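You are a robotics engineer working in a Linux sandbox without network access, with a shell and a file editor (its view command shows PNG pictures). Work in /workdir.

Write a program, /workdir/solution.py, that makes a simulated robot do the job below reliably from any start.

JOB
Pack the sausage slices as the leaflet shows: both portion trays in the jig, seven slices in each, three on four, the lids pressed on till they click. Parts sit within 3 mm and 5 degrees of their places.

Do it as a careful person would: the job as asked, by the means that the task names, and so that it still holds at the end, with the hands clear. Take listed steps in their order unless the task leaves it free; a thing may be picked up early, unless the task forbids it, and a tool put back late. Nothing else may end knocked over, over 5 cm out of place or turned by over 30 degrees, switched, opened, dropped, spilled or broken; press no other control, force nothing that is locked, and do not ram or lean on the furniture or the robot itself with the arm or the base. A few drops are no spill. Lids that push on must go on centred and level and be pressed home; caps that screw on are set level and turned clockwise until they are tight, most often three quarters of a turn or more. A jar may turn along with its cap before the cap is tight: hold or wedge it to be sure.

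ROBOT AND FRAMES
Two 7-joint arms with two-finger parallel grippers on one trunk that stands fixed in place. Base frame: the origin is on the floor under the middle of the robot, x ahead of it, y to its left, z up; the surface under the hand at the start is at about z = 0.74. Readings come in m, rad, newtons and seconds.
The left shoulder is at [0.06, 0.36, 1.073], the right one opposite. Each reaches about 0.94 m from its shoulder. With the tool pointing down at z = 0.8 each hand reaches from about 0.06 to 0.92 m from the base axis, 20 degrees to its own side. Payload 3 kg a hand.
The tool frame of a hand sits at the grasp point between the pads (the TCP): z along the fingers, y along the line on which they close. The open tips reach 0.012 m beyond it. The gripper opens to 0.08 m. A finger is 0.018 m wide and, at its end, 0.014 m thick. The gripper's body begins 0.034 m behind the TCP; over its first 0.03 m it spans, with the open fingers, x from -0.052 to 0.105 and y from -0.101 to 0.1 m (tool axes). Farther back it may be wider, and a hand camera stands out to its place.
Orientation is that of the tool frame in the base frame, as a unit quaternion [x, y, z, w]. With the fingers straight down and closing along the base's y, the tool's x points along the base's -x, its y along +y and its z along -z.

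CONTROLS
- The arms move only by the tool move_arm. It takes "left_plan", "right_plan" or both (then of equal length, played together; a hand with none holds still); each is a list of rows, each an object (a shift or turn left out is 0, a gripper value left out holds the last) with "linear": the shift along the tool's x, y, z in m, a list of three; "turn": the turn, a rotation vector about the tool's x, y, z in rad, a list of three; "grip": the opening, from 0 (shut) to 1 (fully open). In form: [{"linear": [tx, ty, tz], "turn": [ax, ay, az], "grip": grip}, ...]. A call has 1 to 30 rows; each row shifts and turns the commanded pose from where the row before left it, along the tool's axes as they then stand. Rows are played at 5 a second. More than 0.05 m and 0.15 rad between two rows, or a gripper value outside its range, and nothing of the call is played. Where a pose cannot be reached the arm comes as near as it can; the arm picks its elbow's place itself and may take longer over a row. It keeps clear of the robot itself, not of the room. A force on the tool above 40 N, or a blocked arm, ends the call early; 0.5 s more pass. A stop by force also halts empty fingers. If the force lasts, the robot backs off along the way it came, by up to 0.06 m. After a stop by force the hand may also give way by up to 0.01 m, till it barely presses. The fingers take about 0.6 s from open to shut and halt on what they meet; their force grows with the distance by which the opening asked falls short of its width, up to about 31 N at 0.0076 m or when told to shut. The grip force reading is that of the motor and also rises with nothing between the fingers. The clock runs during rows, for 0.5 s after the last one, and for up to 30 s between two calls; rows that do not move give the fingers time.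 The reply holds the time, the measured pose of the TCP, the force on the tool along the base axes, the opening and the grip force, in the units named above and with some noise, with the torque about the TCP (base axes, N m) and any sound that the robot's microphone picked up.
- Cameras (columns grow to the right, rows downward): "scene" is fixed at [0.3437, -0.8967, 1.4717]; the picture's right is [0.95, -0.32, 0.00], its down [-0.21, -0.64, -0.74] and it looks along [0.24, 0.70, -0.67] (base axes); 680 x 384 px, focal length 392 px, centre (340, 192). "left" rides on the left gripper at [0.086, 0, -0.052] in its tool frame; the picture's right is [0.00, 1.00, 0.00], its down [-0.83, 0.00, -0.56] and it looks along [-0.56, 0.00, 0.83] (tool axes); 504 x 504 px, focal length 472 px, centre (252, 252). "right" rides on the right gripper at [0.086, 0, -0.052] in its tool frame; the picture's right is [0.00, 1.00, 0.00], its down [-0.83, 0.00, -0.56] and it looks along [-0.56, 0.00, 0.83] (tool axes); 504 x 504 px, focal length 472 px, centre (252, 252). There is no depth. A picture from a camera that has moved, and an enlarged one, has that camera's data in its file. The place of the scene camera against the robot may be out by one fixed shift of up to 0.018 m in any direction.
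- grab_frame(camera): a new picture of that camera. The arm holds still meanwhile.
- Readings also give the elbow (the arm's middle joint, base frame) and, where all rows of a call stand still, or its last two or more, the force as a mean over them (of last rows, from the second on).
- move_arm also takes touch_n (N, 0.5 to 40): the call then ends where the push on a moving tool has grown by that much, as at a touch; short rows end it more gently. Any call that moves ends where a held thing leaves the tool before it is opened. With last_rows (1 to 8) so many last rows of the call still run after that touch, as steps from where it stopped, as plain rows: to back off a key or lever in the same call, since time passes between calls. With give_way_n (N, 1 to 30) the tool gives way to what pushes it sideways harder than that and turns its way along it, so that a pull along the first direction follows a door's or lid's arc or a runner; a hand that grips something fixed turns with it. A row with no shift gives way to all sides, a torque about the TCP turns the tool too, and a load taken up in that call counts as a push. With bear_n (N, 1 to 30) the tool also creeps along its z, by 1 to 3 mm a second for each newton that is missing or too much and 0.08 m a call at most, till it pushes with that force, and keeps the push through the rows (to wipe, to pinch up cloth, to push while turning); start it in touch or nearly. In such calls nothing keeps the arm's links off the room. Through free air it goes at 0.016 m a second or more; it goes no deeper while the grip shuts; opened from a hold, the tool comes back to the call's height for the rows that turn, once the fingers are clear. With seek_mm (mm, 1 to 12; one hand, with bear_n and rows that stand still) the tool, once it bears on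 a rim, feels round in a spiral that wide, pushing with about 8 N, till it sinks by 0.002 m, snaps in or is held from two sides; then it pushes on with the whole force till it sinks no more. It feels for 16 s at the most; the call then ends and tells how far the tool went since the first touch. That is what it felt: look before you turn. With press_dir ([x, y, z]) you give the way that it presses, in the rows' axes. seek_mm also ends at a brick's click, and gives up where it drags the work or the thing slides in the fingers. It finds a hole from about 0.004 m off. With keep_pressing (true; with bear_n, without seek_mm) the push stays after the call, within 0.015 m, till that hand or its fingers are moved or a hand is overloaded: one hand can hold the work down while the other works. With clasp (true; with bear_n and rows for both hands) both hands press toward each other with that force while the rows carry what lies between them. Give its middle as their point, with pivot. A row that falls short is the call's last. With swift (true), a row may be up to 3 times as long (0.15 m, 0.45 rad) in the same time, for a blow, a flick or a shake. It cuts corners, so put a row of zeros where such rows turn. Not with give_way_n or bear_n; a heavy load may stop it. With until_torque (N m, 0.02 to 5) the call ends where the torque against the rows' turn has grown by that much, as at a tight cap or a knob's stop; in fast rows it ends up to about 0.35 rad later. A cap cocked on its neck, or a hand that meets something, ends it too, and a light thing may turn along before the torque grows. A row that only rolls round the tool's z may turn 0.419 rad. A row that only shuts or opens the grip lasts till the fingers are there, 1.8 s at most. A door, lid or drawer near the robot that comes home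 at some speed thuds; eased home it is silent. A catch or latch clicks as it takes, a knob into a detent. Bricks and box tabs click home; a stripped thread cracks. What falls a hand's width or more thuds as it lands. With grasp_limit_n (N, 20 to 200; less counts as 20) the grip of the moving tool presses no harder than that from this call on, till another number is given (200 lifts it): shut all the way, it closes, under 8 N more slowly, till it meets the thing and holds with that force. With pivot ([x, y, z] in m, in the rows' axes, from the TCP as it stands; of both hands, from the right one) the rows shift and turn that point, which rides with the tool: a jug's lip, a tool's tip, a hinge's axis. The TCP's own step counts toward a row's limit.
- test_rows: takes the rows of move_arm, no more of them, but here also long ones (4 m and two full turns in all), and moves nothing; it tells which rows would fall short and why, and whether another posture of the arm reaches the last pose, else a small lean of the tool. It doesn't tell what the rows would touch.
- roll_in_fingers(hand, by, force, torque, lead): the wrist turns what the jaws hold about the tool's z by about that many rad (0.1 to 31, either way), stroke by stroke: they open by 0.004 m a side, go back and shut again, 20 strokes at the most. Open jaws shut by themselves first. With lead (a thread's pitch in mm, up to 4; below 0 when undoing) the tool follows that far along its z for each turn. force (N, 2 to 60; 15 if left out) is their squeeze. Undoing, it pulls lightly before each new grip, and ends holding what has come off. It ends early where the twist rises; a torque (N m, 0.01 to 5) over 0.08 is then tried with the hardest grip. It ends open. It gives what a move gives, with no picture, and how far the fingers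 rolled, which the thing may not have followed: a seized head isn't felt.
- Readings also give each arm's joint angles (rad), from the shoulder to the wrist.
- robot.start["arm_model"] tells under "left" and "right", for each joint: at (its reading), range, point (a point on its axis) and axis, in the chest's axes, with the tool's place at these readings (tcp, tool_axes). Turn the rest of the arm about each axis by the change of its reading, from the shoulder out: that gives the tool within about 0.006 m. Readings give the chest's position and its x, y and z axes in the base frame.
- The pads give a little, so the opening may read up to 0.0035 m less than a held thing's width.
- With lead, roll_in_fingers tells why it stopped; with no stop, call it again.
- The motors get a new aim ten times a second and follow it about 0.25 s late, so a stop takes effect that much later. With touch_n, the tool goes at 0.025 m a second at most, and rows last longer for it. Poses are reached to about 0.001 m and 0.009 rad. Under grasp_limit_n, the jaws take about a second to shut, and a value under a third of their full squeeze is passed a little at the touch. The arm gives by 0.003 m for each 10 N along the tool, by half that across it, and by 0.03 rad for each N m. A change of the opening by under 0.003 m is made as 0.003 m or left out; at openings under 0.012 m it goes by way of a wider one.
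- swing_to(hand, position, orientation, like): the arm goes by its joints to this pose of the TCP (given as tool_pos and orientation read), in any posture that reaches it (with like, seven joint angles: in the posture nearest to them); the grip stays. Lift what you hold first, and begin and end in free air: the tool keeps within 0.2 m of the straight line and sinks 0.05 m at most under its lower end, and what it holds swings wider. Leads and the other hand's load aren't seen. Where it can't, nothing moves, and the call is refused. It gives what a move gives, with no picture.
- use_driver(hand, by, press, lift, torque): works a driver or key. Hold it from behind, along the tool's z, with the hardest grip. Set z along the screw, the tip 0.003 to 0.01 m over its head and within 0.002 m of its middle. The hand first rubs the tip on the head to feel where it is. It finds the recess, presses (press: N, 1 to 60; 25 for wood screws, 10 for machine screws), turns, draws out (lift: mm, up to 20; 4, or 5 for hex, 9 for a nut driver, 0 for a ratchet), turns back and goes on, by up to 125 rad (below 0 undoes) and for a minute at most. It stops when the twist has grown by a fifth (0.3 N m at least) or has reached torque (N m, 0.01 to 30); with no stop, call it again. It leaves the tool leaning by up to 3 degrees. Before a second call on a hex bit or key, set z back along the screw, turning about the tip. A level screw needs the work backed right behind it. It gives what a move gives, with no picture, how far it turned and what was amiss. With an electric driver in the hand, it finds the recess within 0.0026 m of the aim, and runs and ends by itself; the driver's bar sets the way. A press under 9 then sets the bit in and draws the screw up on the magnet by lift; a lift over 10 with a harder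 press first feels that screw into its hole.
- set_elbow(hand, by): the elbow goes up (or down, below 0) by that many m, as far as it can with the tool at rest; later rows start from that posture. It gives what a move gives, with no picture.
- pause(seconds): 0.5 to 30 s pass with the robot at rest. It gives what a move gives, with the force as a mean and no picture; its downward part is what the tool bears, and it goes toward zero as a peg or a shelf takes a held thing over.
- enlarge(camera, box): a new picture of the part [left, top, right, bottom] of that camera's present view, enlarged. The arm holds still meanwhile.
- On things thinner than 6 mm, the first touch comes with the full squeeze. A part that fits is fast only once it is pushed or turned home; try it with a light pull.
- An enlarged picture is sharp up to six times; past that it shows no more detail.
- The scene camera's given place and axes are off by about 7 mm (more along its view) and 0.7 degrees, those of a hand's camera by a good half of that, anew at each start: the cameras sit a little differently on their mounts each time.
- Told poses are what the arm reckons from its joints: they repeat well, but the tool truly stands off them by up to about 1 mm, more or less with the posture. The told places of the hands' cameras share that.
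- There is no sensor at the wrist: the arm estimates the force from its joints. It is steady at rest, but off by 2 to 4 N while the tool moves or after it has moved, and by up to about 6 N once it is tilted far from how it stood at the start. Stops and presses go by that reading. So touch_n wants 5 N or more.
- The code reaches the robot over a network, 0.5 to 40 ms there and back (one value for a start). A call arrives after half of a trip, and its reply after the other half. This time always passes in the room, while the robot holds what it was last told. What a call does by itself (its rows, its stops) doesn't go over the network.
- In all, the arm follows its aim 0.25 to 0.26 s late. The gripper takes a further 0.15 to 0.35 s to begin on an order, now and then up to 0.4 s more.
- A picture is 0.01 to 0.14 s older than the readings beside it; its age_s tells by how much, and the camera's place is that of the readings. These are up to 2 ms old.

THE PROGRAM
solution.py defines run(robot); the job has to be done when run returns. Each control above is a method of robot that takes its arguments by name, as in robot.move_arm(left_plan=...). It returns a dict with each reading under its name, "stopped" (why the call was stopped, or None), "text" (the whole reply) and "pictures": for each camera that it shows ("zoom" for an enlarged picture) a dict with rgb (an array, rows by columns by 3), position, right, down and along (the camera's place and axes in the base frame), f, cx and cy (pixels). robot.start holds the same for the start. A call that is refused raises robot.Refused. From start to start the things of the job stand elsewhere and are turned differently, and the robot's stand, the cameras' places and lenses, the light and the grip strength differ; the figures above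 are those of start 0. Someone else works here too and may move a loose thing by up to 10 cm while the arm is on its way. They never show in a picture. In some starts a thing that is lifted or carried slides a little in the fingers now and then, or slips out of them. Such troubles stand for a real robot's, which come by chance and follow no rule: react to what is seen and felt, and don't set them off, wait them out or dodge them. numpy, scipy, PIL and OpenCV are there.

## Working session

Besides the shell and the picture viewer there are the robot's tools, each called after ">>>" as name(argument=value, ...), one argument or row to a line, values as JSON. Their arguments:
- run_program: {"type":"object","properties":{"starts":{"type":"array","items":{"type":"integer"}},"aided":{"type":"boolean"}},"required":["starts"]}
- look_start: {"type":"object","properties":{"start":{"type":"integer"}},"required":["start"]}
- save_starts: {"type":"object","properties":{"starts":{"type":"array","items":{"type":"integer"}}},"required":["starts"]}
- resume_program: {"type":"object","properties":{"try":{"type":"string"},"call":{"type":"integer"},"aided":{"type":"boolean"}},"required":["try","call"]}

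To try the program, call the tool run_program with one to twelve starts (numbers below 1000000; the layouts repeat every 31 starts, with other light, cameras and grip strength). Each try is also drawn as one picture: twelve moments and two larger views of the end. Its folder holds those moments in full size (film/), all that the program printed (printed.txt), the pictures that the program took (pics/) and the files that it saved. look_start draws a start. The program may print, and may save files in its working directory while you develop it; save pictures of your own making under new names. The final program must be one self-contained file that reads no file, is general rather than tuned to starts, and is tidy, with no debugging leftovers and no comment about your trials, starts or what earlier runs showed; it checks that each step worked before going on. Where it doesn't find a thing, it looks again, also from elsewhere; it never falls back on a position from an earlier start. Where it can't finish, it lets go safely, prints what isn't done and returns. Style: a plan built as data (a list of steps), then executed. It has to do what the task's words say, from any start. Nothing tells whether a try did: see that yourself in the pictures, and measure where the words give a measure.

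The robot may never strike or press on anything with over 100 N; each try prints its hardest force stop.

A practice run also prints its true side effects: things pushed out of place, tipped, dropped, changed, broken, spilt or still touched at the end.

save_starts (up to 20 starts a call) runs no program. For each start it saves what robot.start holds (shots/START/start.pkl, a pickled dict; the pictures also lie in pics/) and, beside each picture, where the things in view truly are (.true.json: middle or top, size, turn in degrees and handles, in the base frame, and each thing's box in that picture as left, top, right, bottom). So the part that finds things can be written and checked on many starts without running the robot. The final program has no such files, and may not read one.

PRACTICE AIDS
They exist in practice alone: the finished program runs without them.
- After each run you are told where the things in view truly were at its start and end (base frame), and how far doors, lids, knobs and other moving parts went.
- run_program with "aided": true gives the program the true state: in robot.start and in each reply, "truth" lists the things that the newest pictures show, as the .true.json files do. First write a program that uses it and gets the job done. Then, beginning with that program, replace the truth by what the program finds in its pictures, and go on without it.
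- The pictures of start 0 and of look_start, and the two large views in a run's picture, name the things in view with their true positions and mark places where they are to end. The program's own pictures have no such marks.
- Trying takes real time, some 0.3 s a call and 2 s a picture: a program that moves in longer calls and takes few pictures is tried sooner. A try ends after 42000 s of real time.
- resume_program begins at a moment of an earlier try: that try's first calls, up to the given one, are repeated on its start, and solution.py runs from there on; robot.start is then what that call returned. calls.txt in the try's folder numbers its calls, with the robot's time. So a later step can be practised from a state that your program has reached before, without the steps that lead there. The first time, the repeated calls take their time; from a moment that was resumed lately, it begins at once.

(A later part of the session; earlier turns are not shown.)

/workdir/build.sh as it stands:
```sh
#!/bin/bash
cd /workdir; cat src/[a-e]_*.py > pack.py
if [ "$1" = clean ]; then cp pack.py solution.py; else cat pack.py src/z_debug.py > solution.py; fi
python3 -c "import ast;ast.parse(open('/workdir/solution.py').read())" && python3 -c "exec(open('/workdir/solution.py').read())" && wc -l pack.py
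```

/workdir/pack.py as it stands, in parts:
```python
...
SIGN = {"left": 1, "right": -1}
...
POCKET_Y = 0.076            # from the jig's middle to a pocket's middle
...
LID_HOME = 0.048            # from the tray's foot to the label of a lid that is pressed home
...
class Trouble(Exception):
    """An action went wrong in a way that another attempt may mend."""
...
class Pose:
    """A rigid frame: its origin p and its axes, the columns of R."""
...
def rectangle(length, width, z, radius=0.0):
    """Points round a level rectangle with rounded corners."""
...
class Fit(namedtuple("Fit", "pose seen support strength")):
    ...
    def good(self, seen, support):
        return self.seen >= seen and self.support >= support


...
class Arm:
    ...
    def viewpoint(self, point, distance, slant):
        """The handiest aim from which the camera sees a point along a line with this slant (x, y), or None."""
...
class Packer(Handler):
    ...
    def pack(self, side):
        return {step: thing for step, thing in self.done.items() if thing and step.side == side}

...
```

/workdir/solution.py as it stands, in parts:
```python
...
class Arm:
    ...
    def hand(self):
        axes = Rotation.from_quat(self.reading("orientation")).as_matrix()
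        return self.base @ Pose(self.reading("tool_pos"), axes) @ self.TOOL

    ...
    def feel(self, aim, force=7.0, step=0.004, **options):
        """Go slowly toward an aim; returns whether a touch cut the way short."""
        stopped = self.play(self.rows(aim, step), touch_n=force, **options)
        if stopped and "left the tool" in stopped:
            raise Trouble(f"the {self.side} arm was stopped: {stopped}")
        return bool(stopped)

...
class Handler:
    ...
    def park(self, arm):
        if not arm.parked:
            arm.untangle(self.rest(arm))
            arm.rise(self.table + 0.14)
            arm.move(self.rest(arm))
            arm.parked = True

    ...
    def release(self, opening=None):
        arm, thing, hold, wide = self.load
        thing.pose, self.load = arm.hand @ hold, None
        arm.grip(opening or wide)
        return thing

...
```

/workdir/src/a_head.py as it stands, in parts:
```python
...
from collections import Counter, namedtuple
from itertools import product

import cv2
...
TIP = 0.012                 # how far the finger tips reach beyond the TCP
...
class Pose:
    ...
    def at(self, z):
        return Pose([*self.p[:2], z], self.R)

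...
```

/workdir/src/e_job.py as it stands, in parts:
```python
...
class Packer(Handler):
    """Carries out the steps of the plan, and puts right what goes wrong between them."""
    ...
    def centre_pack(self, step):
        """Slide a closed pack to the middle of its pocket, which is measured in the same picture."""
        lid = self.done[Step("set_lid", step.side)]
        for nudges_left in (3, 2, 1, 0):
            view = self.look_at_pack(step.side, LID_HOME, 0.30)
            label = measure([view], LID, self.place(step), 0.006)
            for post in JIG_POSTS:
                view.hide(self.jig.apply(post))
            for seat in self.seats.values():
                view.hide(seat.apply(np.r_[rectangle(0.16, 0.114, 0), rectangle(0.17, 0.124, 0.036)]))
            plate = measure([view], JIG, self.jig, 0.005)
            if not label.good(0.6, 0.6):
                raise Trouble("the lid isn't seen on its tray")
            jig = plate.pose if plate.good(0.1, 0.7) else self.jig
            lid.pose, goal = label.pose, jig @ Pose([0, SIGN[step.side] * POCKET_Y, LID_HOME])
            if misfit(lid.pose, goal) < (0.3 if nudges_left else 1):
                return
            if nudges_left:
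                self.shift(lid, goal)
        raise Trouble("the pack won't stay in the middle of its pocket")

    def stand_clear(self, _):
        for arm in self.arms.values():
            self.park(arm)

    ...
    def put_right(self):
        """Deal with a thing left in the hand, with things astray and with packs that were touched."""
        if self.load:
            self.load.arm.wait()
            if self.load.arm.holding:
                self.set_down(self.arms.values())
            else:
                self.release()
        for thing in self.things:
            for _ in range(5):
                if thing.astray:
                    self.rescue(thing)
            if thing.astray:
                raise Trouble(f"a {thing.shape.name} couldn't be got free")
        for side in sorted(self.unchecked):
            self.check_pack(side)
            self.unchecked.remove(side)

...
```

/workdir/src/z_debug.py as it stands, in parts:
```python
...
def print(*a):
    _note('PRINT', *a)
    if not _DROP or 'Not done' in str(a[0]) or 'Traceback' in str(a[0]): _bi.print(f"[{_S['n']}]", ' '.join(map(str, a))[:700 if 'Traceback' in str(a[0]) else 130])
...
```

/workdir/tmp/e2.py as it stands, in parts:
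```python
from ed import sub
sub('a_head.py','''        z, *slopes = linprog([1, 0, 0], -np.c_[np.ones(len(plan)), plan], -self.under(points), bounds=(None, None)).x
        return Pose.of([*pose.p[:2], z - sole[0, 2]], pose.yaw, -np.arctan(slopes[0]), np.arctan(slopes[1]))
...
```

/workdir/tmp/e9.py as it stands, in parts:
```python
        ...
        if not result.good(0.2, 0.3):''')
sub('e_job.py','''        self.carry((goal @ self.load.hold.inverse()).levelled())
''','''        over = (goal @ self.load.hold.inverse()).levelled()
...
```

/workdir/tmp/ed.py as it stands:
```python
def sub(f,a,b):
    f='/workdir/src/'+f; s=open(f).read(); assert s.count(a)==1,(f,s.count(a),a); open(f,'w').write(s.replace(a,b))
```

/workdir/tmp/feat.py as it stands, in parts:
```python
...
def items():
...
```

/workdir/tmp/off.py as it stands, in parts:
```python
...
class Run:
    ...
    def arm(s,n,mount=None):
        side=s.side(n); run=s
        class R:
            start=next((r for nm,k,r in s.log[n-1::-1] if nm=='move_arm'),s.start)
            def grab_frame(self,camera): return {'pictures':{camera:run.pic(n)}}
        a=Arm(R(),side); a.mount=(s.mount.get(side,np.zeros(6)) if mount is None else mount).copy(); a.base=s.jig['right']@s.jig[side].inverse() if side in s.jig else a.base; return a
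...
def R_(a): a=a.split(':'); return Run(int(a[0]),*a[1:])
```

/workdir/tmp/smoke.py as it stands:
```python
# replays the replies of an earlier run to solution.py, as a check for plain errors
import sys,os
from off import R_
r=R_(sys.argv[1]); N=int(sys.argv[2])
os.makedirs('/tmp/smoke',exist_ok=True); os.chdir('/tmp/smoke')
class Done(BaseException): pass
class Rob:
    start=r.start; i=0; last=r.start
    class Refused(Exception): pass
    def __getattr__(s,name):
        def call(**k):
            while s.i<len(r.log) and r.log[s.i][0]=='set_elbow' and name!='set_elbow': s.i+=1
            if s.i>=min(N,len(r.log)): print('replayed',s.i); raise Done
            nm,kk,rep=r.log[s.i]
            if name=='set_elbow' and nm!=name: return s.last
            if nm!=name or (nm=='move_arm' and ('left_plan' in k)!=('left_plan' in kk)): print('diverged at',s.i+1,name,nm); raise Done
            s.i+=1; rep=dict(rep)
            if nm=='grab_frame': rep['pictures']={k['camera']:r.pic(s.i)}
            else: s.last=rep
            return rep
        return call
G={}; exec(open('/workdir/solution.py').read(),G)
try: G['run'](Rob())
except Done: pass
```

View /workdir/tmp/a.png

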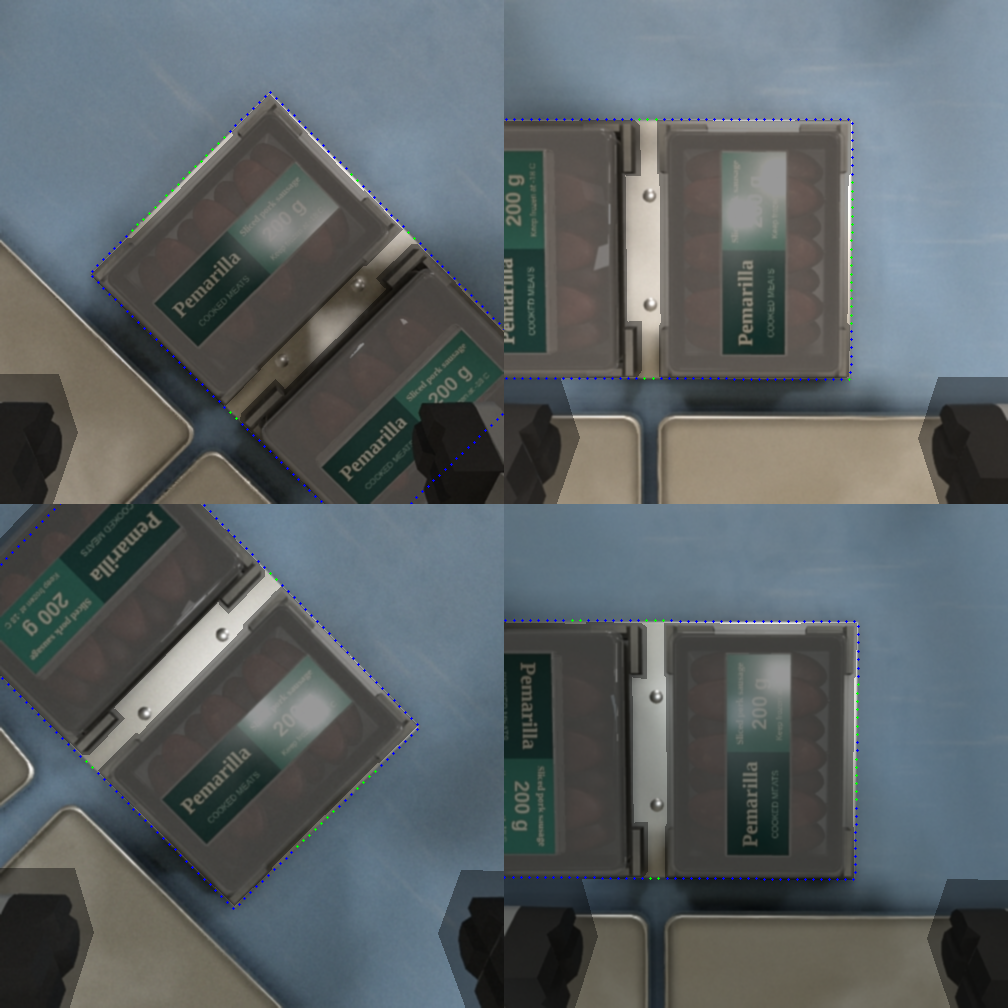

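```bash
cd /workdir/tmp && cat > e1.py <<'EOF'
from ed import sub
f='e_job.py'
sub(f,'''LID_HOME, 0.30)''','''LID_HOME, 0.35)''')
sub(f,'''rectangle(0.17, 0.124, 0.036)''','''rectangle(0.168, 0.122, 0.036)''')
sub(f,'''            if not label.good(0.6, 0.6):
                raise Trouble("the lid isn't seen on its tray")
            jig = plate.pose if plate.good(0.1, 0.7) else self.jig
            lid.pose, goal = label.pose, jig @ Pose([0, SIGN[step.side] * POCKET_Y, LID_HOME])
''','''            if not (label.good(0.6, 0.6) and plate.good(0.03, 0.7)):
                raise Trouble("the closed pack isn't clearly seen in its pocket")
            lid.pose, goal = label.pose, plate.pose @ Pose([0, SIGN[step.side] * POCKET_Y, LID_HOME])
''')
EOF
python3 e1.py; cd ..; sed -i "s/^_DROP = .*/_DROP = {}  # {'slice':0.25,'tray':0.6,'lid':0.8,'each':1,'late':0.5,'seed':3}/" src/z_debug.py; ./build.sh; cd tmp; cat > t1.py <<'EOF'
from off import *
r=R_('30:46')
class Rob: start=r.start
P=Packer(Rob())
for x,y in product((0.58,0.632,0.68),(-0.26,-0.205,-0.05,0.05,0.1)):
  print(x,y,[(s,None if (a:=arm.viewpoint(np.array([x,y,0.792]),0.35,(0,0))) is None else np.round((a@arm.CAMERA).R[:2,2],2).tolist()) for s,arm in P.arms.items()])
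EOF
python3 t1.py; sed -n '/lay_slice  right 0 0.5/,/lay_slice  left 0 -1.5/p' ../runs/030_start43/notes.txt | cut -c1-175 | head -75
```

```text
1351 pack.py
0.58 -0.26 [('right', [-0.04, 0.0]), ('left', [-0.02, -0.04])]
0.58 -0.205 [('right', [-0.04, 0.0]), ('left', [-0.03, -0.03])]
0.58 -0.05 [('right', [-0.04, 0.0]), ('left', [-0.04, -0.01])]
0.58 0.05 [('right', [-0.04, 0.01]), ('left', [-0.04, 0.0])]
0.58 0.1 [('right', [-0.04, 0.02]), ('left', [-0.04, 0.0])]
0.632 -0.26 [('right', [-0.04, 0.0]), ('left', [0.04, 0.0])]
0.632 -0.205 [('right', [-0.04, 0.0]), ('left', [0.04, 0.02])]
0.632 -0.05 [('right', [-0.04, 0.01]), ('left', [-0.03, -0.03])]
0.632 0.05 [('right', [-0.03, 0.03]), ('left', [-0.04, -0.01])]
0.632 0.1 [('right', [-0.03, 0.03]), ('left', [-0.04, -0.01])]
0.68 -0.26 [('right', [-0.04, 0.02]), ('left', [0.04, -0.01])]
0.68 -0.205 [('right', [-0.04, 0.02]), ('left', [0.04, 0.01])]
0.68 -0.05 [('right', [-0.03, 0.03]), ('left', [-0.02, -0.04])]
0.68 0.05 [('right', [-0.02, 0.04]), ('left', [-0.03, -0.03])]
0.68 0.1 [('right', [-0.02, 0.04]), ('left', [-0.03, -0.03])]
[ 260] lay_slice  right 0 0.5
[ 262]     measure slice moved [1.4, -0.7, -0.0] 0.4 seen 1.00 sup 1.00 ERR [0.9, -0.3, 0.4] -0.2 tilt 0/0
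[ 264]     measure slice moved [0.1, -0.1, -0.0] 0.0 seen 1.00 sup 1.00 ERR [1.1, -0.4, 0.4] -0.1 tilt 0/0
[ 264]     grasp right [756.0, -270.0, 758.0] [174.0, 0.0, 0.0] open 0.046 hold [0.0, 0.0, -9.0]
[ 267]     pinch 0.031 12.5
[ 269]     right STOP TEST DROP left the tool  [601.5, -153.7, 801.3] [-0.8, -0.3, 1.4] 0.045
[ 269] PRINT lay_slice right 0 0.5: the right arm was stopped: TEST DROP left the tool
[ 271] rescue slice
[ 280]     stray slice 9s [612.0, -161.0, 760.0] [-54.0, -9.0, 16.0] ERR [0.3, 1.2, 0.5] -0.4 tilt 19/17
[ 282]     grasp right [616.0, -171.0, 774.0] [126.0, -0.0, -16.0] open 0.042 hold [10.0, 1.0, -14.0]
[ 285]     pinch 0.0291 6.5
[ 285] set_down
[ 286]     right STOP stopped in row 3 (right hand): the held thing left the tool; the commanded pose is now the measured one  [615.5, -170.8, 800.2] [0.6, 0.7, 1.5] 0.027
[ 286] PRINT lay_slice right 0 0.5: the right arm was stopped: stopped in row 3 (right hand): the held thing left the tool; the commanded pose is now the measured one
[ 288] rescue slice
[ 298]     stray slice 9s [614.0, -157.0, 759.0] [-57.0, -10.0, 18.0] ERR [-0.5, 1.5, -0.5] 0.0 tilt 21/18
[ 298]     DRAG [614.0, -157.0, 759.0] [10.0, 17.3, 0.0] -0.0
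[ 302]     right STOP stopped in row 5 (right hand): the force on the tool changed by as much as was asked; the commanded pose now lies on the row's line, as far along as t  [
[ 303] rescue slice
[ 312]     stray slice 9s [621.0, -141.0, 762.0] [-56.0, -13.0, 19.0] ERR [-0.1, 1.8, -0.0] -0.3 tilt 23/19
[ 312]     DRAG [621.0, -141.0, 762.0] [0.0, -20.0, 0.0] -0.0
[ 316]     right STOP stopped in row 6 (right hand): the force on the tool changed by as much as was asked; the commanded pose now lies on the row's line, as far along as t  [
[ 317] rescue slice
[ 326]     stray slice 9s [616.0, -163.0, 760.0] [-58.0, -10.0, 22.0] ERR [0.2, 0.5, 0.4] -0.2 tilt 24/17
[ 326]     DRAG [616.0, -163.0, 760.0] [5.2, 19.3, 0.0] -0.0
[ 330]     right STOP stopped in row 6 (right hand): the force on the tool changed by as much as was asked; the commanded pose now lies on the row's line, as far along as t  [
[ 331] rescue slice
[ 340]     stray slice 9s [617.0, -143.0, 760.0] [-57.0, -11.0, 17.0] ERR [-0.0, 1.6, 0.4] -0.5 tilt 20/17
[ 342]     grasp right [619.0, -154.0, 775.0] [123.0, -0.0, -17.0] open 0.046 hold [10.0, 1.0, -15.0]
[ 351] PRINT lay_slice right 0 0.5: the slice isn't between the fingers
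[ 351] rescue slice
[ 360]     stray slice 9s [622.0, -141.0, 762.0] [-49.0, -14.0, 16.0] ERR [-0.7, 1.3, 0.2] -0.4 tilt 21/16
[ 360]     DRAG [622.0, -141.0, 762.0] [0.0, -20.0, 0.0] -0.0
[ 365]     right STOP stopped in row 6 (right hand): the force on the tool changed by as much as was asked; the commanded pose now lies on the row's line, as far along as t  [
[ 366] rescue slice
[ 375]     stray slice 9s [618.0, -161.0, 761.0] [-50.0, -12.0, 18.0] ERR [0.3, 0.6, 0.4] -0.4 tilt 22/16
[ 377]     grasp right [622.0, -171.0, 775.0] [130.0, -0.0, -17.0] open 0.042 hold [10.0, 0.0, -14.0]
[ 379]     right STOP stopped in row 1 (right hand): the held thing left the tool; the commanded pose is now the measured one  [621.7, -171.6, 776.2] [0.7, 0.5, 3.3] 0.0267
[ 385] PRINT lay_slice right 0 0.5: the slice isn't between the fingers
[ 385] rescue slice
[ 394]     stray slice 9s [622.0, -156.0, 762.0] [-45.0, -14.0, 13.0] ERR [0.0, 1.1, 0.3] -0.7 tilt 19/16
[ 396]     grasp right [619.0, -156.0, 776.0] [-45.0, -9.0, 13.0] open 0.046 hold [0.0, -1.0, -14.0]
[ 404] PRINT lay_slice right 0 0.5: the slice isn't between the fingers
[ 404] rescue slice
[ 413]     stray slice 9s [626.0, -151.0, 762.0] [-49.0, -11.0, 9.0] ERR [0.8, -0.0, -0.6] 0.1 tilt 14/17
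[ 413]     DRAG [626.0, -151.0, 762.0] [-14.1, -14.1, 0.0] -0.0
[ 417]     right STOP stopped in row 7 (right hand): the force on the tool changed by as much as was asked; the commanded pose now lies on the row's line, as far along as t  [
[ 418] rescue slice
[ 427]     stray slice 9s [609.0, -163.0, 761.0] [-52.0, -4.0, 8.0] ERR [0.4, 0.6, -0.9] -0.4 tilt 9/8
[ 429]     grasp right [615.0, -173.0, 772.0] [128.0, 4.0, -8.0] open 0.046 hold [12.0, 0.0, -10.0]
[ 433]     pinch 0.0307 11.9
[ 433] set_down
[ 438] check_pack left
[ 441]     measure tray moved [0.7, -0.3, 0.0] -0.3 seen 1.00 sup 0.90 ERR [0.4, 0.4, 0.4] -0.2 tilt 0/0
[ 441] check_pack right
[ 443]     measure tray moved [0.5, -0.1, -0.0] -0.2 seen 1.00 sup 0.75 ERR [0.7, 0.6, 0.4] -0.0 tilt 0/0
[ 443]     best_fit slice moved [0.1, -0.1, 0.0] 0.9 seen 1.00 sup 0.99 ERR [0.1, 0.5, 0.4] 0.8 tilt 0/0
[ 443]     best_fit slice moved [-1.2, -6.0, 0.0] -1.5 seen 1.00 sup 0.97 ERR [0.3, 0.5, 0.4] 0.4 tilt 0/0
[ 443]     best_fit slice moved [-0.9, 1.2, 0.0] -0.2 seen 1.00 sup 0.98 ERR [-0.4, -0.2, 0.4] 0.8 tilt 0/0
[ 443]     DRAG [638.0, -160.0, 753.0] [1.2, 6.0, -0.0] 1.5
[ 447]     right STOP stopped in row 8 (right hand): the force on the tool changed by as much as was asked; the commanded pose now lies on the row's line, as far along as t  [
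[ 451]     measure tray moved [0.4, 0.3, 0.0] -0.2 seen 1.00 sup 0.77 ERR [0.6, -0.0, 0.4] 0.0 tilt 0/0
[ 451]     best_fit slice moved [0.1, -0.2, 0.0] 0.9 seen 1.00 sup 0.99 ERR [-0.0, -0.2, 0.4] -0.1 tilt 0/0
[ 451]     best_fit slice moved [0.1, -1.2, 0.0] -0.4 seen 1.00 sup 0.98 ERR [0.5, 0.8, 0.4] 0.6 tilt 0/0
[ 451]     best_fit slice moved [-0.8, 1.1, 0.0] -0.2 seen 1.00 sup 0.95 ERR [-0.4, 0.1, 0.4] -0.2 tilt 0/0
[ 451]     DRAG [562.0, -153.0, 753.0] [0.8, -1.1, -0.0] 0.2
[ 457]     right STOP stopped in row 7 (right hand): the force on the tool changed by as much as was asked; the commanded pose now lies on the row's line, as far along as t  [
[ 461]     measure tray moved [0.5, 0.4, 0.0] -0.2 seen 1.00 sup 0.74 ERR [-0.3, 1.1, 0.4] 0.0 tilt 0/0
[ 461]     best_fit slice moved [0.1, -0.2, 0.0] 0.8 seen 1.00 sup 0.99 ERR [0.0, -0.1, 0.4] -0.1 tilt 0/0
[ 461]     best_fit slice moved [0.1, -1.2, 0.0] -0.4 seen 1.00 sup 0.99 ERR [0.6, 0.8, 0.4] 0.6 tilt 0/0
[ 461]     best_fit slice moved [-0.2, 0.6, 0.0] -0.2 seen 1.00 sup 0.97 ERR [0.3, 0.6, 0.4] -0.2 tilt 0/0
[ 461]     DRAG [640.0, -155.0, 753.0] [-0.1, 1.2, -0.0] 0.4
[ 464]     right STOP stopped in row 7 (right hand): the force on the tool changed by as much as was asked; the commanded pose now lies on the row's line, as far along as t  [
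[ 468]     measure tray moved [0.6, 0.5, 0.0] -0.2 seen 1.00 sup 0.76 ERR [-0.2, 0.3, 0.4] 0.0 tilt 0/0
[ 468]     best_fit slice moved [0.1, -0.2, 0.0] 0.8 seen 1.00 sup 0.99 ERR [0.1, 0.1, 0.4] -0.2 tilt 0/0
```

```bash
cd /workdir/tmp && cat track.py; python3 track.py 30:43 1 | tail -22; python3 track.py 30:46 1 | tail -22;  python3 track.py 30:17 -1 | tail -16
```

```text
from off import *
r=R_(sys.argv[1]); sg=int(sys.argv[2]); seat=r.jig['right']@Pose([0,sg*POCKET_Y,0]); last=None
for n in range(80,len(r.log)+1):
    T=r.truth(n); tr=[t for t in T if t['name']=='portion tray' and np.linalg.norm(np.array(t['centre'])[:2]-seat.p[:2])<0.01]
    if not tr: continue
    c=np.array(tr[0]['centre']); S=sorted((t for t in T if 'slice' in t['name'] and np.linalg.norm(np.array(t['centre'])-c)<0.07 and t['centre'][2]<0.768),key=lambda t:t['centre'][0])
    s=f"tray {np.round((c-seat.p)[:2]*1000,1)} {tr[0]['yaw']%180-90:.0f} | "+' '.join(f"{round((t['centre'][0]-seat.p[0])/0.01925):+d}:({wrap(t['centre'][0]-seat.p[0],0.01925)*1000:.0f},{(t['centre'][1]-seat.p[1])*1000:.0f})" for t in S)
    if s!=last: print(n,s); last=s
740 tray [ 1.2 -0.7] 0 | -3:(3,-1) -2:(2,-1) -1:(2,0) +1:(-0,-1) +3:(1,0)
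741 tray [ 1.2 -0.7] 0 | -3:(3,-1) -2:(2,0) -1:(2,0) +1:(-0,-1) +3:(1,0)
759 tray [ 1.2 -0.7] 0 | -3:(3,-1) -2:(2,0) -1:(2,0) +1:(-0,-1) +2:(2,-2) +3:(1,0)
760 tray [1.2 0.3] 0 | -3:(3,-1) -2:(2,0) -1:(2,0) +1:(-0,-1) +2:(2,-1) +3:(1,1)
761 tray [1.2 0.3] 0 | -3:(3,0) -2:(2,0) -1:(2,0) +1:(-0,-1) +2:(2,0) +3:(0,1)
762 tray [1.2 0.3] 0 | -3:(3,0) -2:(2,0) -1:(2,0) +1:(-0,0) +2:(1,0) +3:(0,2)
763 tray [1.2 0.3] 0 | -3:(3,0) -2:(2,0) -1:(2,0) +1:(-0,-1) +2:(2,0) +3:(0,1)
799 tray [1.2 0.3] 0 | -3:(3,0) -2:(2,0) -1:(2,0) +0:(3,-1) +1:(-0,-1) +2:(2,0) +3:(0,1)
806 tray [1.2 0.3] 0 | -3:(3,0) -2:(2,0) -1:(2,0) +0:(4,-1) +1:(-0,-1) +2:(2,0) +3:(0,2)
807 tray [1.2 0.3] 0 | -3:(3,0) -2:(2,0) -1:(2,0) +0:(2,0) +1:(-0,-1) +2:(2,0) +3:(0,2)
870 tray [ 1.2 -0.7] 0 | -3:(3,-1) -2:(2,0) -1:(2,0) +0:(2,-1) +1:(-0,-1) +2:(2,0) +3:(0,1)
876 tray [ 1.2 -0.7] 0 | -3:(3,-1) -2:(2,0) -1:(2,0) +0:(2,-1) +1:(-0,-1) +2:(2,-1) +3:(0,1)
879 tray [ 1.2 -0.7] 0 | -3:(3,-1) -2:(2,-1) -1:(2,-1) +0:(2,-1) +1:(-0,-1) +2:(2,-1) +3:(0,1)
884 tray [ 1.2 -0.7] 0 | -3:(3,-1) -2:(2,-1) -1:(2,-1) +0:(2,-1) +1:(1,-1) +2:(2,-1) +3:(1,1)
885 tray [ 1.2 -1.7] 0 | -3:(3,-1) -2:(2,-1) -1:(2,-1) +0:(2,-1) +1:(1,-2) +2:(2,-1) +3:(1,1)
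886 tray [ 1.2 -1.7] 0 | -3:(3,-2) -2:(2,-1) -1:(2,-1) +0:(2,-2) +1:(-0,-2) +2:(2,-1) +3:(1,0)
887 tray [ 1.2 -1.7] 0 | -3:(3,-1) -2:(1,-1) -1:(1,-1) +0:(2,-1) +1:(-0,-1) +2:(2,-1) +3:(0,1)
897 tray [ 1.2 -0.7] 0 | -3:(3,-1) -2:(2,-1) -1:(1,-1) +0:(2,-1) +1:(-0,-1) +2:(2,-1) +3:(0,1)
899 tray [ 0.2 -0.7] 0 | -3:(2,-1) -2:(1,0) -1:(1,0) +0:(1,0) +1:(-0,0) +2:(1,0) +3:(0,2)
907 tray [0.2 0.3] 0 | -3:(2,-1) -2:(1,0) -1:(1,0) +0:(1,0) +1:(-0,0) +2:(1,0) +3:(0,2)
909 tray [ 0.2 -0.7] 0 | -3:(1,-1) -2:(-0,-1) -1:(0,0) +0:(1,-1) +1:(-1,-1) +2:(-0,0) +3:(-1,2)
910 tray [-0.8 -0.7] 0 | -3:(1,-1) -2:(-0,-1) -1:(0,-1) +0:(0,-1) +1:(-1,-1) +2:(-0,-1) +3:(-1,1)
627 tray [1.8 0.2] 0 | -3:(2,1) -2:(2,-1) -1:(1,0) +0:(2,2) +1:(2,-1) +2:(1,1) +3:(1,0)
633 tray [1.8 0.2] 0 | -3:(2,1) -2:(2,0) -1:(1,0) +0:(2,2) +1:(3,-1) +2:(1,1) +3:(1,0)
634 tray [1.8 0.2] 0 | -3:(2,1) -2:(2,-1) -1:(1,0) +0:(1,0) +1:(2,-1) +2:(1,1) +3:(1,0)
772 tray [1.8 1.2] 0 | -3:(2,1) -2:(2,0) -1:(1,0) +0:(1,0) +1:(2,0) +2:(1,1) +3:(1,0)
774 tray [1.8 1.2] 0 | -3:(2,1) -2:(2,0) -1:(1,0) +0:(1,0) +1:(3,0) +2:(1,1) +3:(1,0)
792 tray [1.8 1.2] 0 | -3:(2,1) -2:(2,0) -1:(2,0) +0:(1,0) +1:(3,0) +2:(1,1) +3:(1,0)
793 tray [1.8 1.2] 0 | -3:(2,1) -2:(2,1) -1:(2,0) +0:(1,0) +1:(3,0) +2:(1,1) +3:(1,0)
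794 tray [1.8 1.2] 0 | -3:(2,2) -2:(2,1) -1:(2,0) +0:(1,0) +1:(3,0) +2:(1,1) +3:(1,0)
799 tray [1.8 1.2] 0 | -3:(2,1) -2:(2,1) -1:(2,0) +0:(1,0) +1:(3,0) +2:(1,1) +3:(1,0)
800 tray [1.8 1.2] 0 | -3:(2,1) -2:(2,1) -1:(2,0) +0:(2,0) +1:(3,0) +2:(1,1) +3:(1,0)
801 tray [1.8 1.2] 0 | -3:(2,1) -2:(2,1) -1:(2,0) +0:(2,1) +1:(3,0) +2:(1,1) +3:(1,0)
823 tray [1.8 1.2] 0 | -3:(2,2) -2:(2,1) -1:(2,0) +0:(2,1) +1:(3,0) +2:(1,1) +3:(1,0)
830 tray [1.8 1.2] 0 | -3:(2,1) -2:(2,1) -1:(2,0) +0:(2,1) +1:(3,0) +2:(1,1) +3:(1,0)
837 tray [1.8 1.2] 0 | -3:(2,1) -2:(2,1) -1:(2,0) +0:(2,0) +1:(3,0) +2:(1,1) +3:(1,0)
838 tray [1.8 1.2] 0 | -3:(2,1) -2:(2,1) -1:(2,0) +0:(2,0) +1:(3,-1) +2:(1,1) +3:(1,0)
841 tray [1.8 0.2] 0 | -3:(2,1) -2:(2,0) -1:(2,0) +0:(2,0) +1:(3,-1) +2:(1,0) +3:(1,0)
842 tray [1.8 1.2] 0 | -3:(2,1) -2:(2,1) -1:(2,0) +0:(2,0) +1:(2,0) +2:(1,1) +3:(0,0)
863 tray [1.8 0.2] 0 | -3:(2,1) -2:(2,0) -1:(2,0) +0:(2,0) +1:(2,-1) +2:(1,0) +3:(0,0)
865 tray [ 0.8 -0.8] 0 | -3:(1,1) -2:(1,0) -1:(1,0) +0:(1,0) +1:(2,-1) +2:(0,0) +3:(0,0)
872 tray [ 0.8 -0.8] 0 | -3:(1,1) -2:(1,0) -1:(1,0) +0:(1,0) +1:(1,-1) +2:(0,0) +3:(-1,0)
874 tray [0.8 0.2] 0 | -3:(1,1) -2:(1,1) -1:(0,0) +0:(1,0) +1:(1,-1) +2:(0,1) +3:(-1,0)
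875 tray [-0.2  0.2] 0 | -3:(1,2) -2:(1,1) -1:(0,0) +0:(-0,1) +1:(1,0) +2:(0,1) +3:(-1,0)
474 tray [-0.9 -0.1] 0 | -3:(-0,-0) -2:(-0,-0) -1:(0,-0) +1:(-1,-1) +2:(-1,1) +3:(-2,-0)
482 tray [-0.9 -0.1] 0 | -3:(1,-0) -2:(-0,1) -1:(0,-0) +1:(-1,-1) +2:(-1,1) +3:(-1,-0)
483 tray [ 0.1 -0.1] 0 | -3:(1,-0) -2:(-0,-0) -1:(0,-0) +1:(-1,-1) +2:(-0,-0) +3:(-1,-0)
484 tray [-0.9 -0.1] 0 | -3:(1,-0) -2:(-0,-0) -1:(0,-0) +1:(-1,-1) +2:(-0,-0) +3:(-1,-0)
500 tray [-0.9 -0.1] 0 | -3:(1,-0) -2:(-0,-0) -1:(0,-0) +0:(-1,1) +1:(-1,-1) +2:(-0,-0) +3:(-1,-0)
673 tray [-0.9 -0.1] 0 | -3:(-0,-0) -2:(-0,1) -1:(-2,1) +0:(-1,1) +1:(-1,-1) +2:(-1,-0) +3:(-1,-0)
674 tray [-0.9 -0.1] 0 | -3:(-0,-0) -2:(-0,1) -1:(-2,1) +0:(-1,1) +1:(-1,-1) +2:(-1,-0) +3:(-2,-0)
679 tray [-0.9 -0.1] 0 | -3:(-0,-0) -2:(-0,1) -1:(-2,1) +0:(-1,1) +1:(-1,-1) +2:(-1,-0) +3:(-1,-0)
681 tray [-0.9 -0.1] 0 | -3:(1,-0) -2:(-0,1) -1:(-2,1) +0:(-1,1) +1:(-1,-1) +2:(-0,-0) +3:(-1,-0)
682 tray [-0.9 -0.1] 0 | -3:(1,-0) -2:(-0,1) -1:(-1,1) +0:(-1,1) +1:(-0,-1) +2:(-0,-0) +3:(-1,-0)
685 tray [ 0.1 -0.1] 0 | -3:(1,-0) -2:(-0,1) -1:(-1,1) +0:(-1,1) +1:(-0,-1) +2:(-0,-0) +3:(-1,-0)
688 tray [ 0.1 -0.1] 0 | -3:(1,-0) -2:(1,1) -1:(-1,1) +0:(0,1) +1:(-0,-1) +2:(-0,-0) +3:(-1,-0)
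689 tray [ 0.1 -0.1] 0 | -3:(2,-0) -2:(1,1) -1:(0,1) +0:(0,1) +1:(1,-1) +2:(1,-0) +3:(0,-0)
690 tray [ 0.1 -0.1] 0 | -3:(1,-0) -2:(-0,-0) -1:(-1,-0) +0:(-1,-0) +1:(-0,-1) +2:(-0,-1) +3:(-1,-0)
795 tray [ 1.1 -0.1] 0 | -3:(2,-1) -2:(1,-0) -1:(0,-0) +0:(0,-0) +1:(1,-2) +2:(1,-1) +3:(0,-1)
796 tray [ 1.1 -0.1] 0 | -3:(2,-1) -2:(1,-1) -1:(0,-0) +0:(0,-0) +1:(1,-2) +2:(1,-1) +3:(0,-1)
```

```bash
cd /workdir && awk 'length>120{print FILENAME": "FNR": "length}' src/[a-e]*.py; python3 - <<'EOF'
import ast,re
src=open('/workdir/pack.py').read(); t=ast.parse(src)
names=[]
for n in ast.walk(t):
    if isinstance(n,(ast.FunctionDef,ast.ClassDef)): names.append(n.name)
    if isinstance(n,ast.Assign):
        for x in n.targets:
            for y in ast.walk(x):
                if isinstance(y,ast.Name): names.append(y.id)
                if isinstance(y,ast.Attribute): names.append(y.attr)
    if isinstance(n,(ast.Import,ast.ImportFrom)): names+= [a.asname or a.name for a in n.names]
print([n for n in set(names) if len(re.findall(r'\b'+n+r'\b',src))<2])
EOF
sed -n '/^def run/,$p' pack.py; grep -n -i 'start\b\|trial\|test\|debug' pack.py | grep '#\|"""'
```

```text
['__matmul__', 'pop']
def run(robot):
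    packer = Packer(robot)
    while packer.pending():
        try:
            packer.put_right()
            step = packer.pending()[0]
            packer.done[step] = getattr(packer, step.action)(step)
        except Trouble as trouble:
            step = packer.pending()[0]
            print(f"{describe(step)}: {trouble}")
            packer.troubles[step] += 1
            if packer.troubles[step] > MOST_TROUBLES:
                packer.give_up()
                print("Not done:", "; ".join(map(describe, packer.pending())))
                return
```

```bash
cd /workdir/tmp && cat > e1.py <<'EOF'
from ed import sub
sub('e_job.py','''        try:
            if self.load:
                arm = self.load.arm
                arm.feel(arm.hand.at(self.table + TIP))
                self.release()
            self.stand_clear(None)
        except Trouble as trouble:
            print(trouble)
''','''        if self.load:
            with suppress(Trouble):
                self.load.arm.feel(self.load.arm.hand.at(self.table + TIP))
                self.release()
        for arm in self.arms.values():
            with suppress(Trouble):
                self.park(arm)
''')
sub('a_head.py','''from itertools import product
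''','''from contextlib import suppress
from itertools import product
''')
EOF
python3 e1.py; cd ..; ./build.sh; grep -n '^_DROP' solution.py; cd tmp; python3 smoke.py 30:19 200
```

```text
1351 pack.py
1358:_DROP = {}  # {'slice':0.25,'tray':0.6,'lid':0.8,'each':1,'late':0.5,'seed':3}
[113] load_tray left: the right arm was stopped: TEST DROP left the tool
replayed 200
```

>>> run_program(
  starts=[31,32,33,34,35,36],
  aided=true,
)

```text
start 31: the program ran to its end; ended at 1037 s after 614 calls; force stops 0; side effects: none; picture: runs/031_start31/film.png
truly, at the start (base frame, m): portion tray middle [0.572, 0.163, 0.756], turned -80.0 degrees; frozen sausage slice middle [0.772, 0.336, 0.749], turned -2.0 degrees; frozen sausage slice middle [0.766, 0.275, 0.749], turned 176.0 degrees; frozen sausage slice middle [0.774, 0.214, 0.749], turned 3.0 degrees; frozen sausage slice middle [0.773, 0.153, 0.749], turned -178.0 degrees; frozen sausage slice middle [0.771, 0.092, 0.749], turned 4.0 degrees; frozen sausage slice middle [0.775, 0.031, 0.749], turned 176.0 degrees; frozen sausage slice middle [0.775, -0.03, 0.749], turned -4.0 degrees; portion tray middle [0.496, -0.341, 0.756], turned -78.0 degrees; frozen sausage slice middle [0.764, -0.144, 0.749], turned 6.0 degrees; frozen sausage slice middle [0.763, -0.205, 0.749], turned -174.0 degrees; frozen sausage slice middle [0.767, -0.266, 0.749], turned 2.0 degrees; frozen sausage slice middle [0.777, -0.327, 0.749], turned -178.0 degrees; frozen sausage slice middle [0.775, -0.388, 0.749], turned -1.0 degrees; frozen sausage slice middle [0.781, -0.449, 0.749], turned -177.0 degrees; frozen sausage slice middle [0.777, -0.51, 0.749], turned 5.0 degrees
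truly, at the end (base frame, m): portion tray middle [0.581, -0.004, 0.76], turned -90.0 degrees; frozen sausage slice middle [0.543, -0.004, 0.764], turned -92.0 degrees; frozen sausage slice middle [0.524, -0.005, 0.753], turned -90.0 degrees; frozen sausage slice middle [0.639, -0.004, 0.753], turned -90.0 degrees; frozen sausage slice middle [0.563, -0.004, 0.753], turned -90.0 degrees; frozen sausage slice middle [0.601, -0.005, 0.753], turned -90.0 degrees; frozen sausage slice middle [0.62, -0.005, 0.764], turned -90.0 degrees; frozen sausage slice middle [0.581, -0.003, 0.764], turned -90.0 degrees; portion tray middle [0.582, -0.154, 0.76], turned -90.0 degrees; frozen sausage slice middle [0.582, -0.154, 0.764], turned -90.0 degrees; frozen sausage slice middle [0.602, -0.153, 0.753], turned -90.0 degrees; frozen sausage slice middle [0.524, -0.155, 0.753], turned -88.0 degrees; frozen sausage slice middle [0.563, -0.153, 0.753], turned -90.0 degrees; frozen sausage slice middle [0.64, -0.154, 0.753], turned -90.0 degrees; frozen sausage slice middle [0.543, -0.154, 0.764], turned -90.0 degrees; frozen sausage slice middle [0.62, -0.154, 0.764], turned -90.0 degrees

start 32: the program ran to its end; ended at 1110 s after 673 calls; force stops 0; side effects: none; picture: runs/031_start32/film.png
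truly, at the start (base frame, m): portion tray middle [0.648, 0.11, 0.756], turned -85.0 degrees; frozen sausage slice middle [0.828, 0.316, 0.749], turned -3.0 degrees; frozen sausage slice middle [0.821, 0.255, 0.749], turned 175.0 degrees; frozen sausage slice middle [0.828, 0.194, 0.749], turned 2.0 degrees; frozen sausage slice middle [0.826, 0.133, 0.749], turned -179.0 degrees; frozen sausage slice middle [0.823, 0.072, 0.749], turned 3.0 degrees; frozen sausage slice middle [0.826, 0.011, 0.749], turned 175.0 degrees; frozen sausage slice middle [0.825, -0.05, 0.749], turned -5.0 degrees; portion tray middle [0.6, -0.44, 0.756], turned 87.0 degrees; frozen sausage slice middle [0.83, -0.167, 0.749], turned 3.0 degrees; frozen sausage slice middle [0.826, -0.228, 0.749], turned -178.0 degrees; frozen sausage slice middle [0.826, -0.289, 0.749], turned -2.0 degrees; frozen sausage slice middle [0.832, -0.35, 0.749], turned 178.0 degrees; frozen sausage slice middle [0.826, -0.411, 0.749], turned -5.0 degrees; frozen sausage slice middle [0.829, -0.472, 0.749], turned 179.0 degrees; frozen sausage slice middle [0.821, -0.533, 0.749], turned 1.0 degrees
truly, at the end (base frame, m): portion tray middle [0.632, -0.053, 0.76], turned -90.0 degrees; frozen sausage slice middle [0.613, -0.054, 0.753], turned -90.0 degrees; frozen sausage slice middle [0.574, -0.054, 0.753], turned -90.0 degrees; frozen sausage slice middle [0.69, -0.054, 0.753], turned -91.0 degrees; frozen sausage slice middle [0.652, -0.054, 0.753], turned -89.0 degrees; frozen sausage slice middle [0.594, -0.055, 0.764], turned -90.0 degrees; frozen sausage slice middle [0.671, -0.053, 0.764], turned -90.0 degrees; frozen sausage slice middle [0.632, -0.053, 0.764], turned -90.0 degrees; portion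 tray middle [0.632, -0.205, 0.76], turned 90.0 degrees; frozen sausage slice middle [0.632, -0.204, 0.764], turned -89.0 degrees; frozen sausage slice middle [0.593, -0.203, 0.764], turned -90.0 degrees; frozen sausage slice middle [0.689, -0.203, 0.753], turned -90.0 degrees; frozen sausage slice middle [0.613, -0.203, 0.753], turned -90.0 degrees; frozen sausage slice middle [0.574, -0.203, 0.753], turned -91.0 degrees; frozen sausage slice middle [0.651, -0.204, 0.753], turned -91.0 degrees; frozen sausage slice middle [0.669, -0.204, 0.764], turned -90.0 degrees
[87] load_tray right: a tray is no longer where it was seen

start 33: the program ran to its end; ended at 1067 s after 656 calls; force stops 0; side effects: none; picture: runs/031_start33/film.png
truly, at the start (base frame, m): portion tray middle [0.601, 0.135, 0.756], turned -97.0 degrees; frozen sausage slice middle [0.814, 0.293, 0.749], turned -1.0 degrees; frozen sausage slice middle [0.809, 0.232, 0.749], turned 177.0 degrees; frozen sausage slice middle [0.818, 0.171, 0.749], turned 4.0 degrees; frozen sausage slice middle [0.818, 0.11, 0.749], turned -177.0 degrees; frozen sausage slice middle [0.817, 0.049, 0.749], turned 4.0 degrees; frozen sausage slice middle [0.822, -0.012, 0.749], turned 177.0 degrees; frozen sausage slice middle [0.822, -0.073, 0.749], turned -3.0 degrees; portion tray middle [0.639, -0.364, 0.756], turned -88.0 degrees; frozen sausage slice middle [0.827, -0.186, 0.749], turned 2.0 degrees; frozen sausage slice middle [0.821, -0.247, 0.749], turned -178.0 degrees; frozen sausage slice middle [0.82, -0.308, 0.749], turned -3.0 degrees; frozen sausage slice middle [0.825, -0.369, 0.749], turned 177.0 degrees; frozen sausage slice middle [0.818, -0.43, 0.749], turned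 -6.0 degrees; frozen sausage slice middle [0.82, -0.491, 0.749], turned 178.0 degrees; frozen sausage slice middle [0.811, -0.552, 0.749], turned 0.0 degrees
truly, at the end (base frame, m): portion tray middle [0.632, -0.054, 0.76], turned -90.0 degrees; frozen sausage slice middle [0.613, -0.053, 0.753], turned -90.0 degrees; frozen sausage slice middle [0.575, -0.053, 0.753], turned -89.0 degrees; frozen sausage slice middle [0.689, -0.054, 0.753], turned -90.0 degrees; frozen sausage slice middle [0.651, -0.053, 0.753], turned -90.0 degrees; frozen sausage slice middle [0.594, -0.054, 0.764], turned -90.0 degrees; frozen sausage slice middle [0.632, -0.053, 0.764], turned -90.0 degrees; frozen sausage slice middle [0.67, -0.054, 0.764], turned -90.0 degrees; portion tray middle [0.632, -0.204, 0.76], turned -90.0 degrees; frozen sausage slice middle [0.671, -0.205, 0.764], turned -89.0 degrees; frozen sausage slice middle [0.651, -0.204, 0.753], turned -90.0 degrees; frozen sausage slice middle [0.575, -0.205, 0.753], turned -90.0 degrees; frozen sausage slice middle [0.613, -0.205, 0.753], turned -90.0 degrees; frozen sausage slice middle [0.689, -0.204, 0.753], turned -90.0 degrees; frozen sausage slice middle [0.594, -0.204, 0.764], turned -90.0 degrees; frozen sausage slice middle [0.632, -0.204, 0.764], turned -90.0 degrees

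start 34: the program ran to its end; ended at 1101 s after 677 calls; force stops 0; side effects: none; picture: runs/031_start34/film.png
truly, at the start (base frame, m): portion tray middle [0.505, 0.132, 0.756], turned -96.0 degrees; frozen sausage slice middle [0.775, 0.304, 0.749], turned -3.0 degrees; frozen sausage slice middle [0.768, 0.244, 0.749], turned 175.0 degrees; frozen sausage slice middle [0.775, 0.182, 0.749], turned 2.0 degrees; frozen sausage slice middle [0.773, 0.122, 0.749], turned -179.0 degrees; frozen sausage slice middle [0.77, 0.06, 0.749], turned 3.0 degrees; frozen sausage slice middle [0.774, -0.001, 0.749], turned 175.0 degrees; frozen sausage slice middle [0.772, -0.062, 0.749], turned -5.0 degrees; portion tray middle [0.542, -0.369, 0.756], turned -87.0 degrees; frozen sausage slice middle [0.763, -0.203, 0.749], turned 6.0 degrees; frozen sausage slice middle [0.762, -0.264, 0.749], turned -174.0 degrees; frozen sausage slice middle [0.765, -0.325, 0.749], turned 1.0 degrees; frozen sausage slice middle [0.774, -0.386, 0.749], turned -179.0 degrees; frozen sausage slice middle [0.772, -0.447, 0.749], turned -2.0 degrees; frozen sausage slice middle [0.777, -0.508, 0.749], turned -178.0 degrees; frozen sausage slice middle [0.773, -0.569, 0.749], turned 4.0 degrees
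truly, at the end (base frame, m): portion tray middle [0.581, -0.053, 0.76], turned -90.0 degrees; frozen sausage slice middle [0.62, -0.053, 0.764], turned -90.0 degrees; frozen sausage slice middle [0.524, -0.053, 0.753], turned -89.0 degrees; frozen sausage slice middle [0.639, -0.054, 0.753], turned -90.0 degrees; frozen sausage slice middle [0.563, -0.053, 0.753], turned -91.0 degrees; frozen sausage slice middle [0.601, -0.054, 0.753], turned -91.0 degrees; frozen sausage slice middle [0.581, -0.053, 0.764], turned -90.0 degrees; frozen sausage slice middle [0.543, -0.053, 0.764], turned -90.0 degrees; portion tray middle [0.582, -0.204, 0.76], turned -90.0 degrees; frozen sausage slice middle [0.622, -0.204, 0.764], turned -90.0 degrees; frozen sausage slice middle [0.639, -0.205, 0.753], turned -91.0 degrees; frozen sausage slice middle [0.525, -0.204, 0.753], turned -90.0 degrees; frozen sausage slice middle [0.564, -0.204, 0.753], turned -89.0 degrees; frozen sausage slice middle [0.601, -0.203, 0.753], turned -89.0 degrees; frozen sausage slice middle [0.544, -0.204, 0.764], turned -90.0 degrees; frozen sausage slice middle [0.582, -0.204, 0.764], turned -90.0 degrees
[208] lay_slice right 0 -0.5: the right arm was stopped: stopped in row 4 (right hand): the held thing left the tool; the commanded pose

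start 35: the program ran to its end; ended at 1020 s after 626 calls; force stops 0; side effects: none; picture: runs/031_start35/film.png
truly, at the start (base frame, m): portion tray middle [0.505, 0.122, 0.756], turned -79.0 degrees; frozen sausage slice middle [0.781, 0.289, 0.749], turned -1.0 degrees; frozen sausage slice middle [0.776, 0.227, 0.749], turned 177.0 degrees; frozen sausage slice middle [0.786, 0.167, 0.749], turned 4.0 degrees; frozen sausage slice middle [0.786, 0.106, 0.749], turned -177.0 degrees; frozen sausage slice middle [0.785, 0.045, 0.749], turned 5.0 degrees; frozen sausage slice middle [0.79, -0.016, 0.749], turned 177.0 degrees; frozen sausage slice middle [0.791, -0.077, 0.749], turned -3.0 degrees; portion tray middle [0.522, -0.38, 0.756], turned -84.0 degrees; frozen sausage slice middle [0.771, -0.178, 0.749], turned 4.0 degrees; frozen sausage slice middle [0.767, -0.239, 0.749], turned -176.0 degrees; frozen sausage slice middle [0.768, -0.3, 0.749], turned -1.0 degrees; frozen sausage slice middle [0.776, -0.361, 0.749], turned 179.0 degrees; frozen sausage slice middle [0.771, -0.422, 0.749], turned -4.0 degrees; frozen sausage slice middle [0.775, -0.483, 0.749], turned -180.0 degrees; frozen sausage slice middle [0.769, -0.544, 0.749], turned 2.0 degrees
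truly, at the end (base frame, m): portion tray middle [0.582, -0.053, 0.76], turned -90.0 degrees; frozen sausage slice middle [0.601, -0.053, 0.753], turned -90.0 degrees; frozen sausage slice middle [0.525, -0.054, 0.753], turned -89.0 degrees; frozen sausage slice middle [0.64, -0.052, 0.753], turned -90.0 degrees; frozen sausage slice middle [0.563, -0.055, 0.753], turned -90.0 degrees; frozen sausage slice middle [0.544, -0.053, 0.764], turned -90.0 degrees; frozen sausage slice middle [0.62, -0.054, 0.764], turned -90.0 degrees; frozen sausage slice middle [0.581, -0.053, 0.764], turned -90.0 degrees; portion tray middle [0.582, -0.204, 0.76], turned -90.0 degrees; frozen sausage slice middle [0.582, -0.204, 0.764], turned -90.0 degrees; frozen sausage slice middle [0.601, -0.204, 0.753], turned -90.0 degrees; frozen sausage slice middle [0.525, -0.205, 0.753], turned -90.0 degrees; frozen sausage slice middle [0.563, -0.204, 0.753], turned -90.0 degrees; frozen sausage slice middle [0.64, -0.205, 0.753], turned -90.0 degrees; frozen sausage slice middle [0.544, -0.204, 0.764], turned -90.0 degrees; frozen sausage slice middle [0.62, -0.204, 0.764], turned -89.0 degrees

start 36: the program ran to its end; ended at 1094 s after 664 calls; force stops 0; side effects: none; picture: runs/031_start36/film.png
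truly, at the start (base frame, m): portion tray middle [0.564, 0.243, 0.756], turned -50.0 degrees; frozen sausage slice middle [0.822, 0.386, 0.749], turned -2.0 degrees; frozen sausage slice middle [0.816, 0.325, 0.749], turned 176.0 degrees; frozen sausage slice middle [0.824, 0.264, 0.749], turned 3.0 degrees; frozen sausage slice middle [0.823, 0.203, 0.749], turned -178.0 degrees; frozen sausage slice middle [0.821, 0.142, 0.749], turned 3.0 degrees; frozen sausage slice middle [0.825, 0.081, 0.749], turned 176.0 degrees; frozen sausage slice middle [0.825, 0.02, 0.749], turned -4.0 degrees; portion tray middle [0.581, -0.31, 0.756], turned 6.0 degrees; frozen sausage slice middle [0.821, -0.078, 0.749], turned 4.0 degrees; frozen sausage slice middle [0.817, -0.139, 0.749], turned -176.0 degrees; frozen sausage slice middle [0.818, -0.2, 0.749], turned -1.0 degrees; frozen sausage slice middle [0.825, -0.261, 0.749], turned 179.0 degrees; frozen sausage slice middle [0.821, -0.322, 0.749], turned -4.0 degrees; frozen sausage slice middle [0.825, -0.383, 0.749], turned -180.0 degrees; frozen sausage slice middle [0.818, -0.444, 0.749], turned 2.0 degrees
truly, at the end (base frame, m): portion tray middle [0.632, 0.046, 0.76], turned -90.0 degrees; frozen sausage slice middle [0.651, 0.048, 0.753], turned -90.0 degrees; frozen sausage slice middle [0.575, 0.048, 0.753], turned -90.0 degrees; frozen sausage slice middle [0.689, 0.046, 0.753], turned -90.0 degrees; frozen sausage slice middle [0.613, 0.047, 0.753], turned -90.0 degrees; frozen sausage slice middle [0.593, 0.047, 0.764], turned -90.0 degrees; frozen sausage slice middle [0.67, 0.046, 0.764], turned -90.0 degrees; frozen sausage slice middle [0.631, 0.047, 0.764], turned -90.0 degrees; portion tray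 middle [0.632, -0.104, 0.76], turned 90.0 degrees; frozen sausage slice middle [0.632, -0.104, 0.764], turned -90.0 degrees; frozen sausage slice middle [0.67, -0.105, 0.764], turned -90.0 degrees; frozen sausage slice middle [0.651, -0.104, 0.753], turned -90.0 degrees; frozen sausage slice middle [0.613, -0.104, 0.753], turned -90.0 degrees; frozen sausage slice middle [0.575, -0.105, 0.753], turned -90.0 degrees; frozen sausage slice middle [0.689, -0.106, 0.753], turned -90.0 degrees; frozen sausage slice middle [0.593, -0.104, 0.764], turned -90.0 degrees
```

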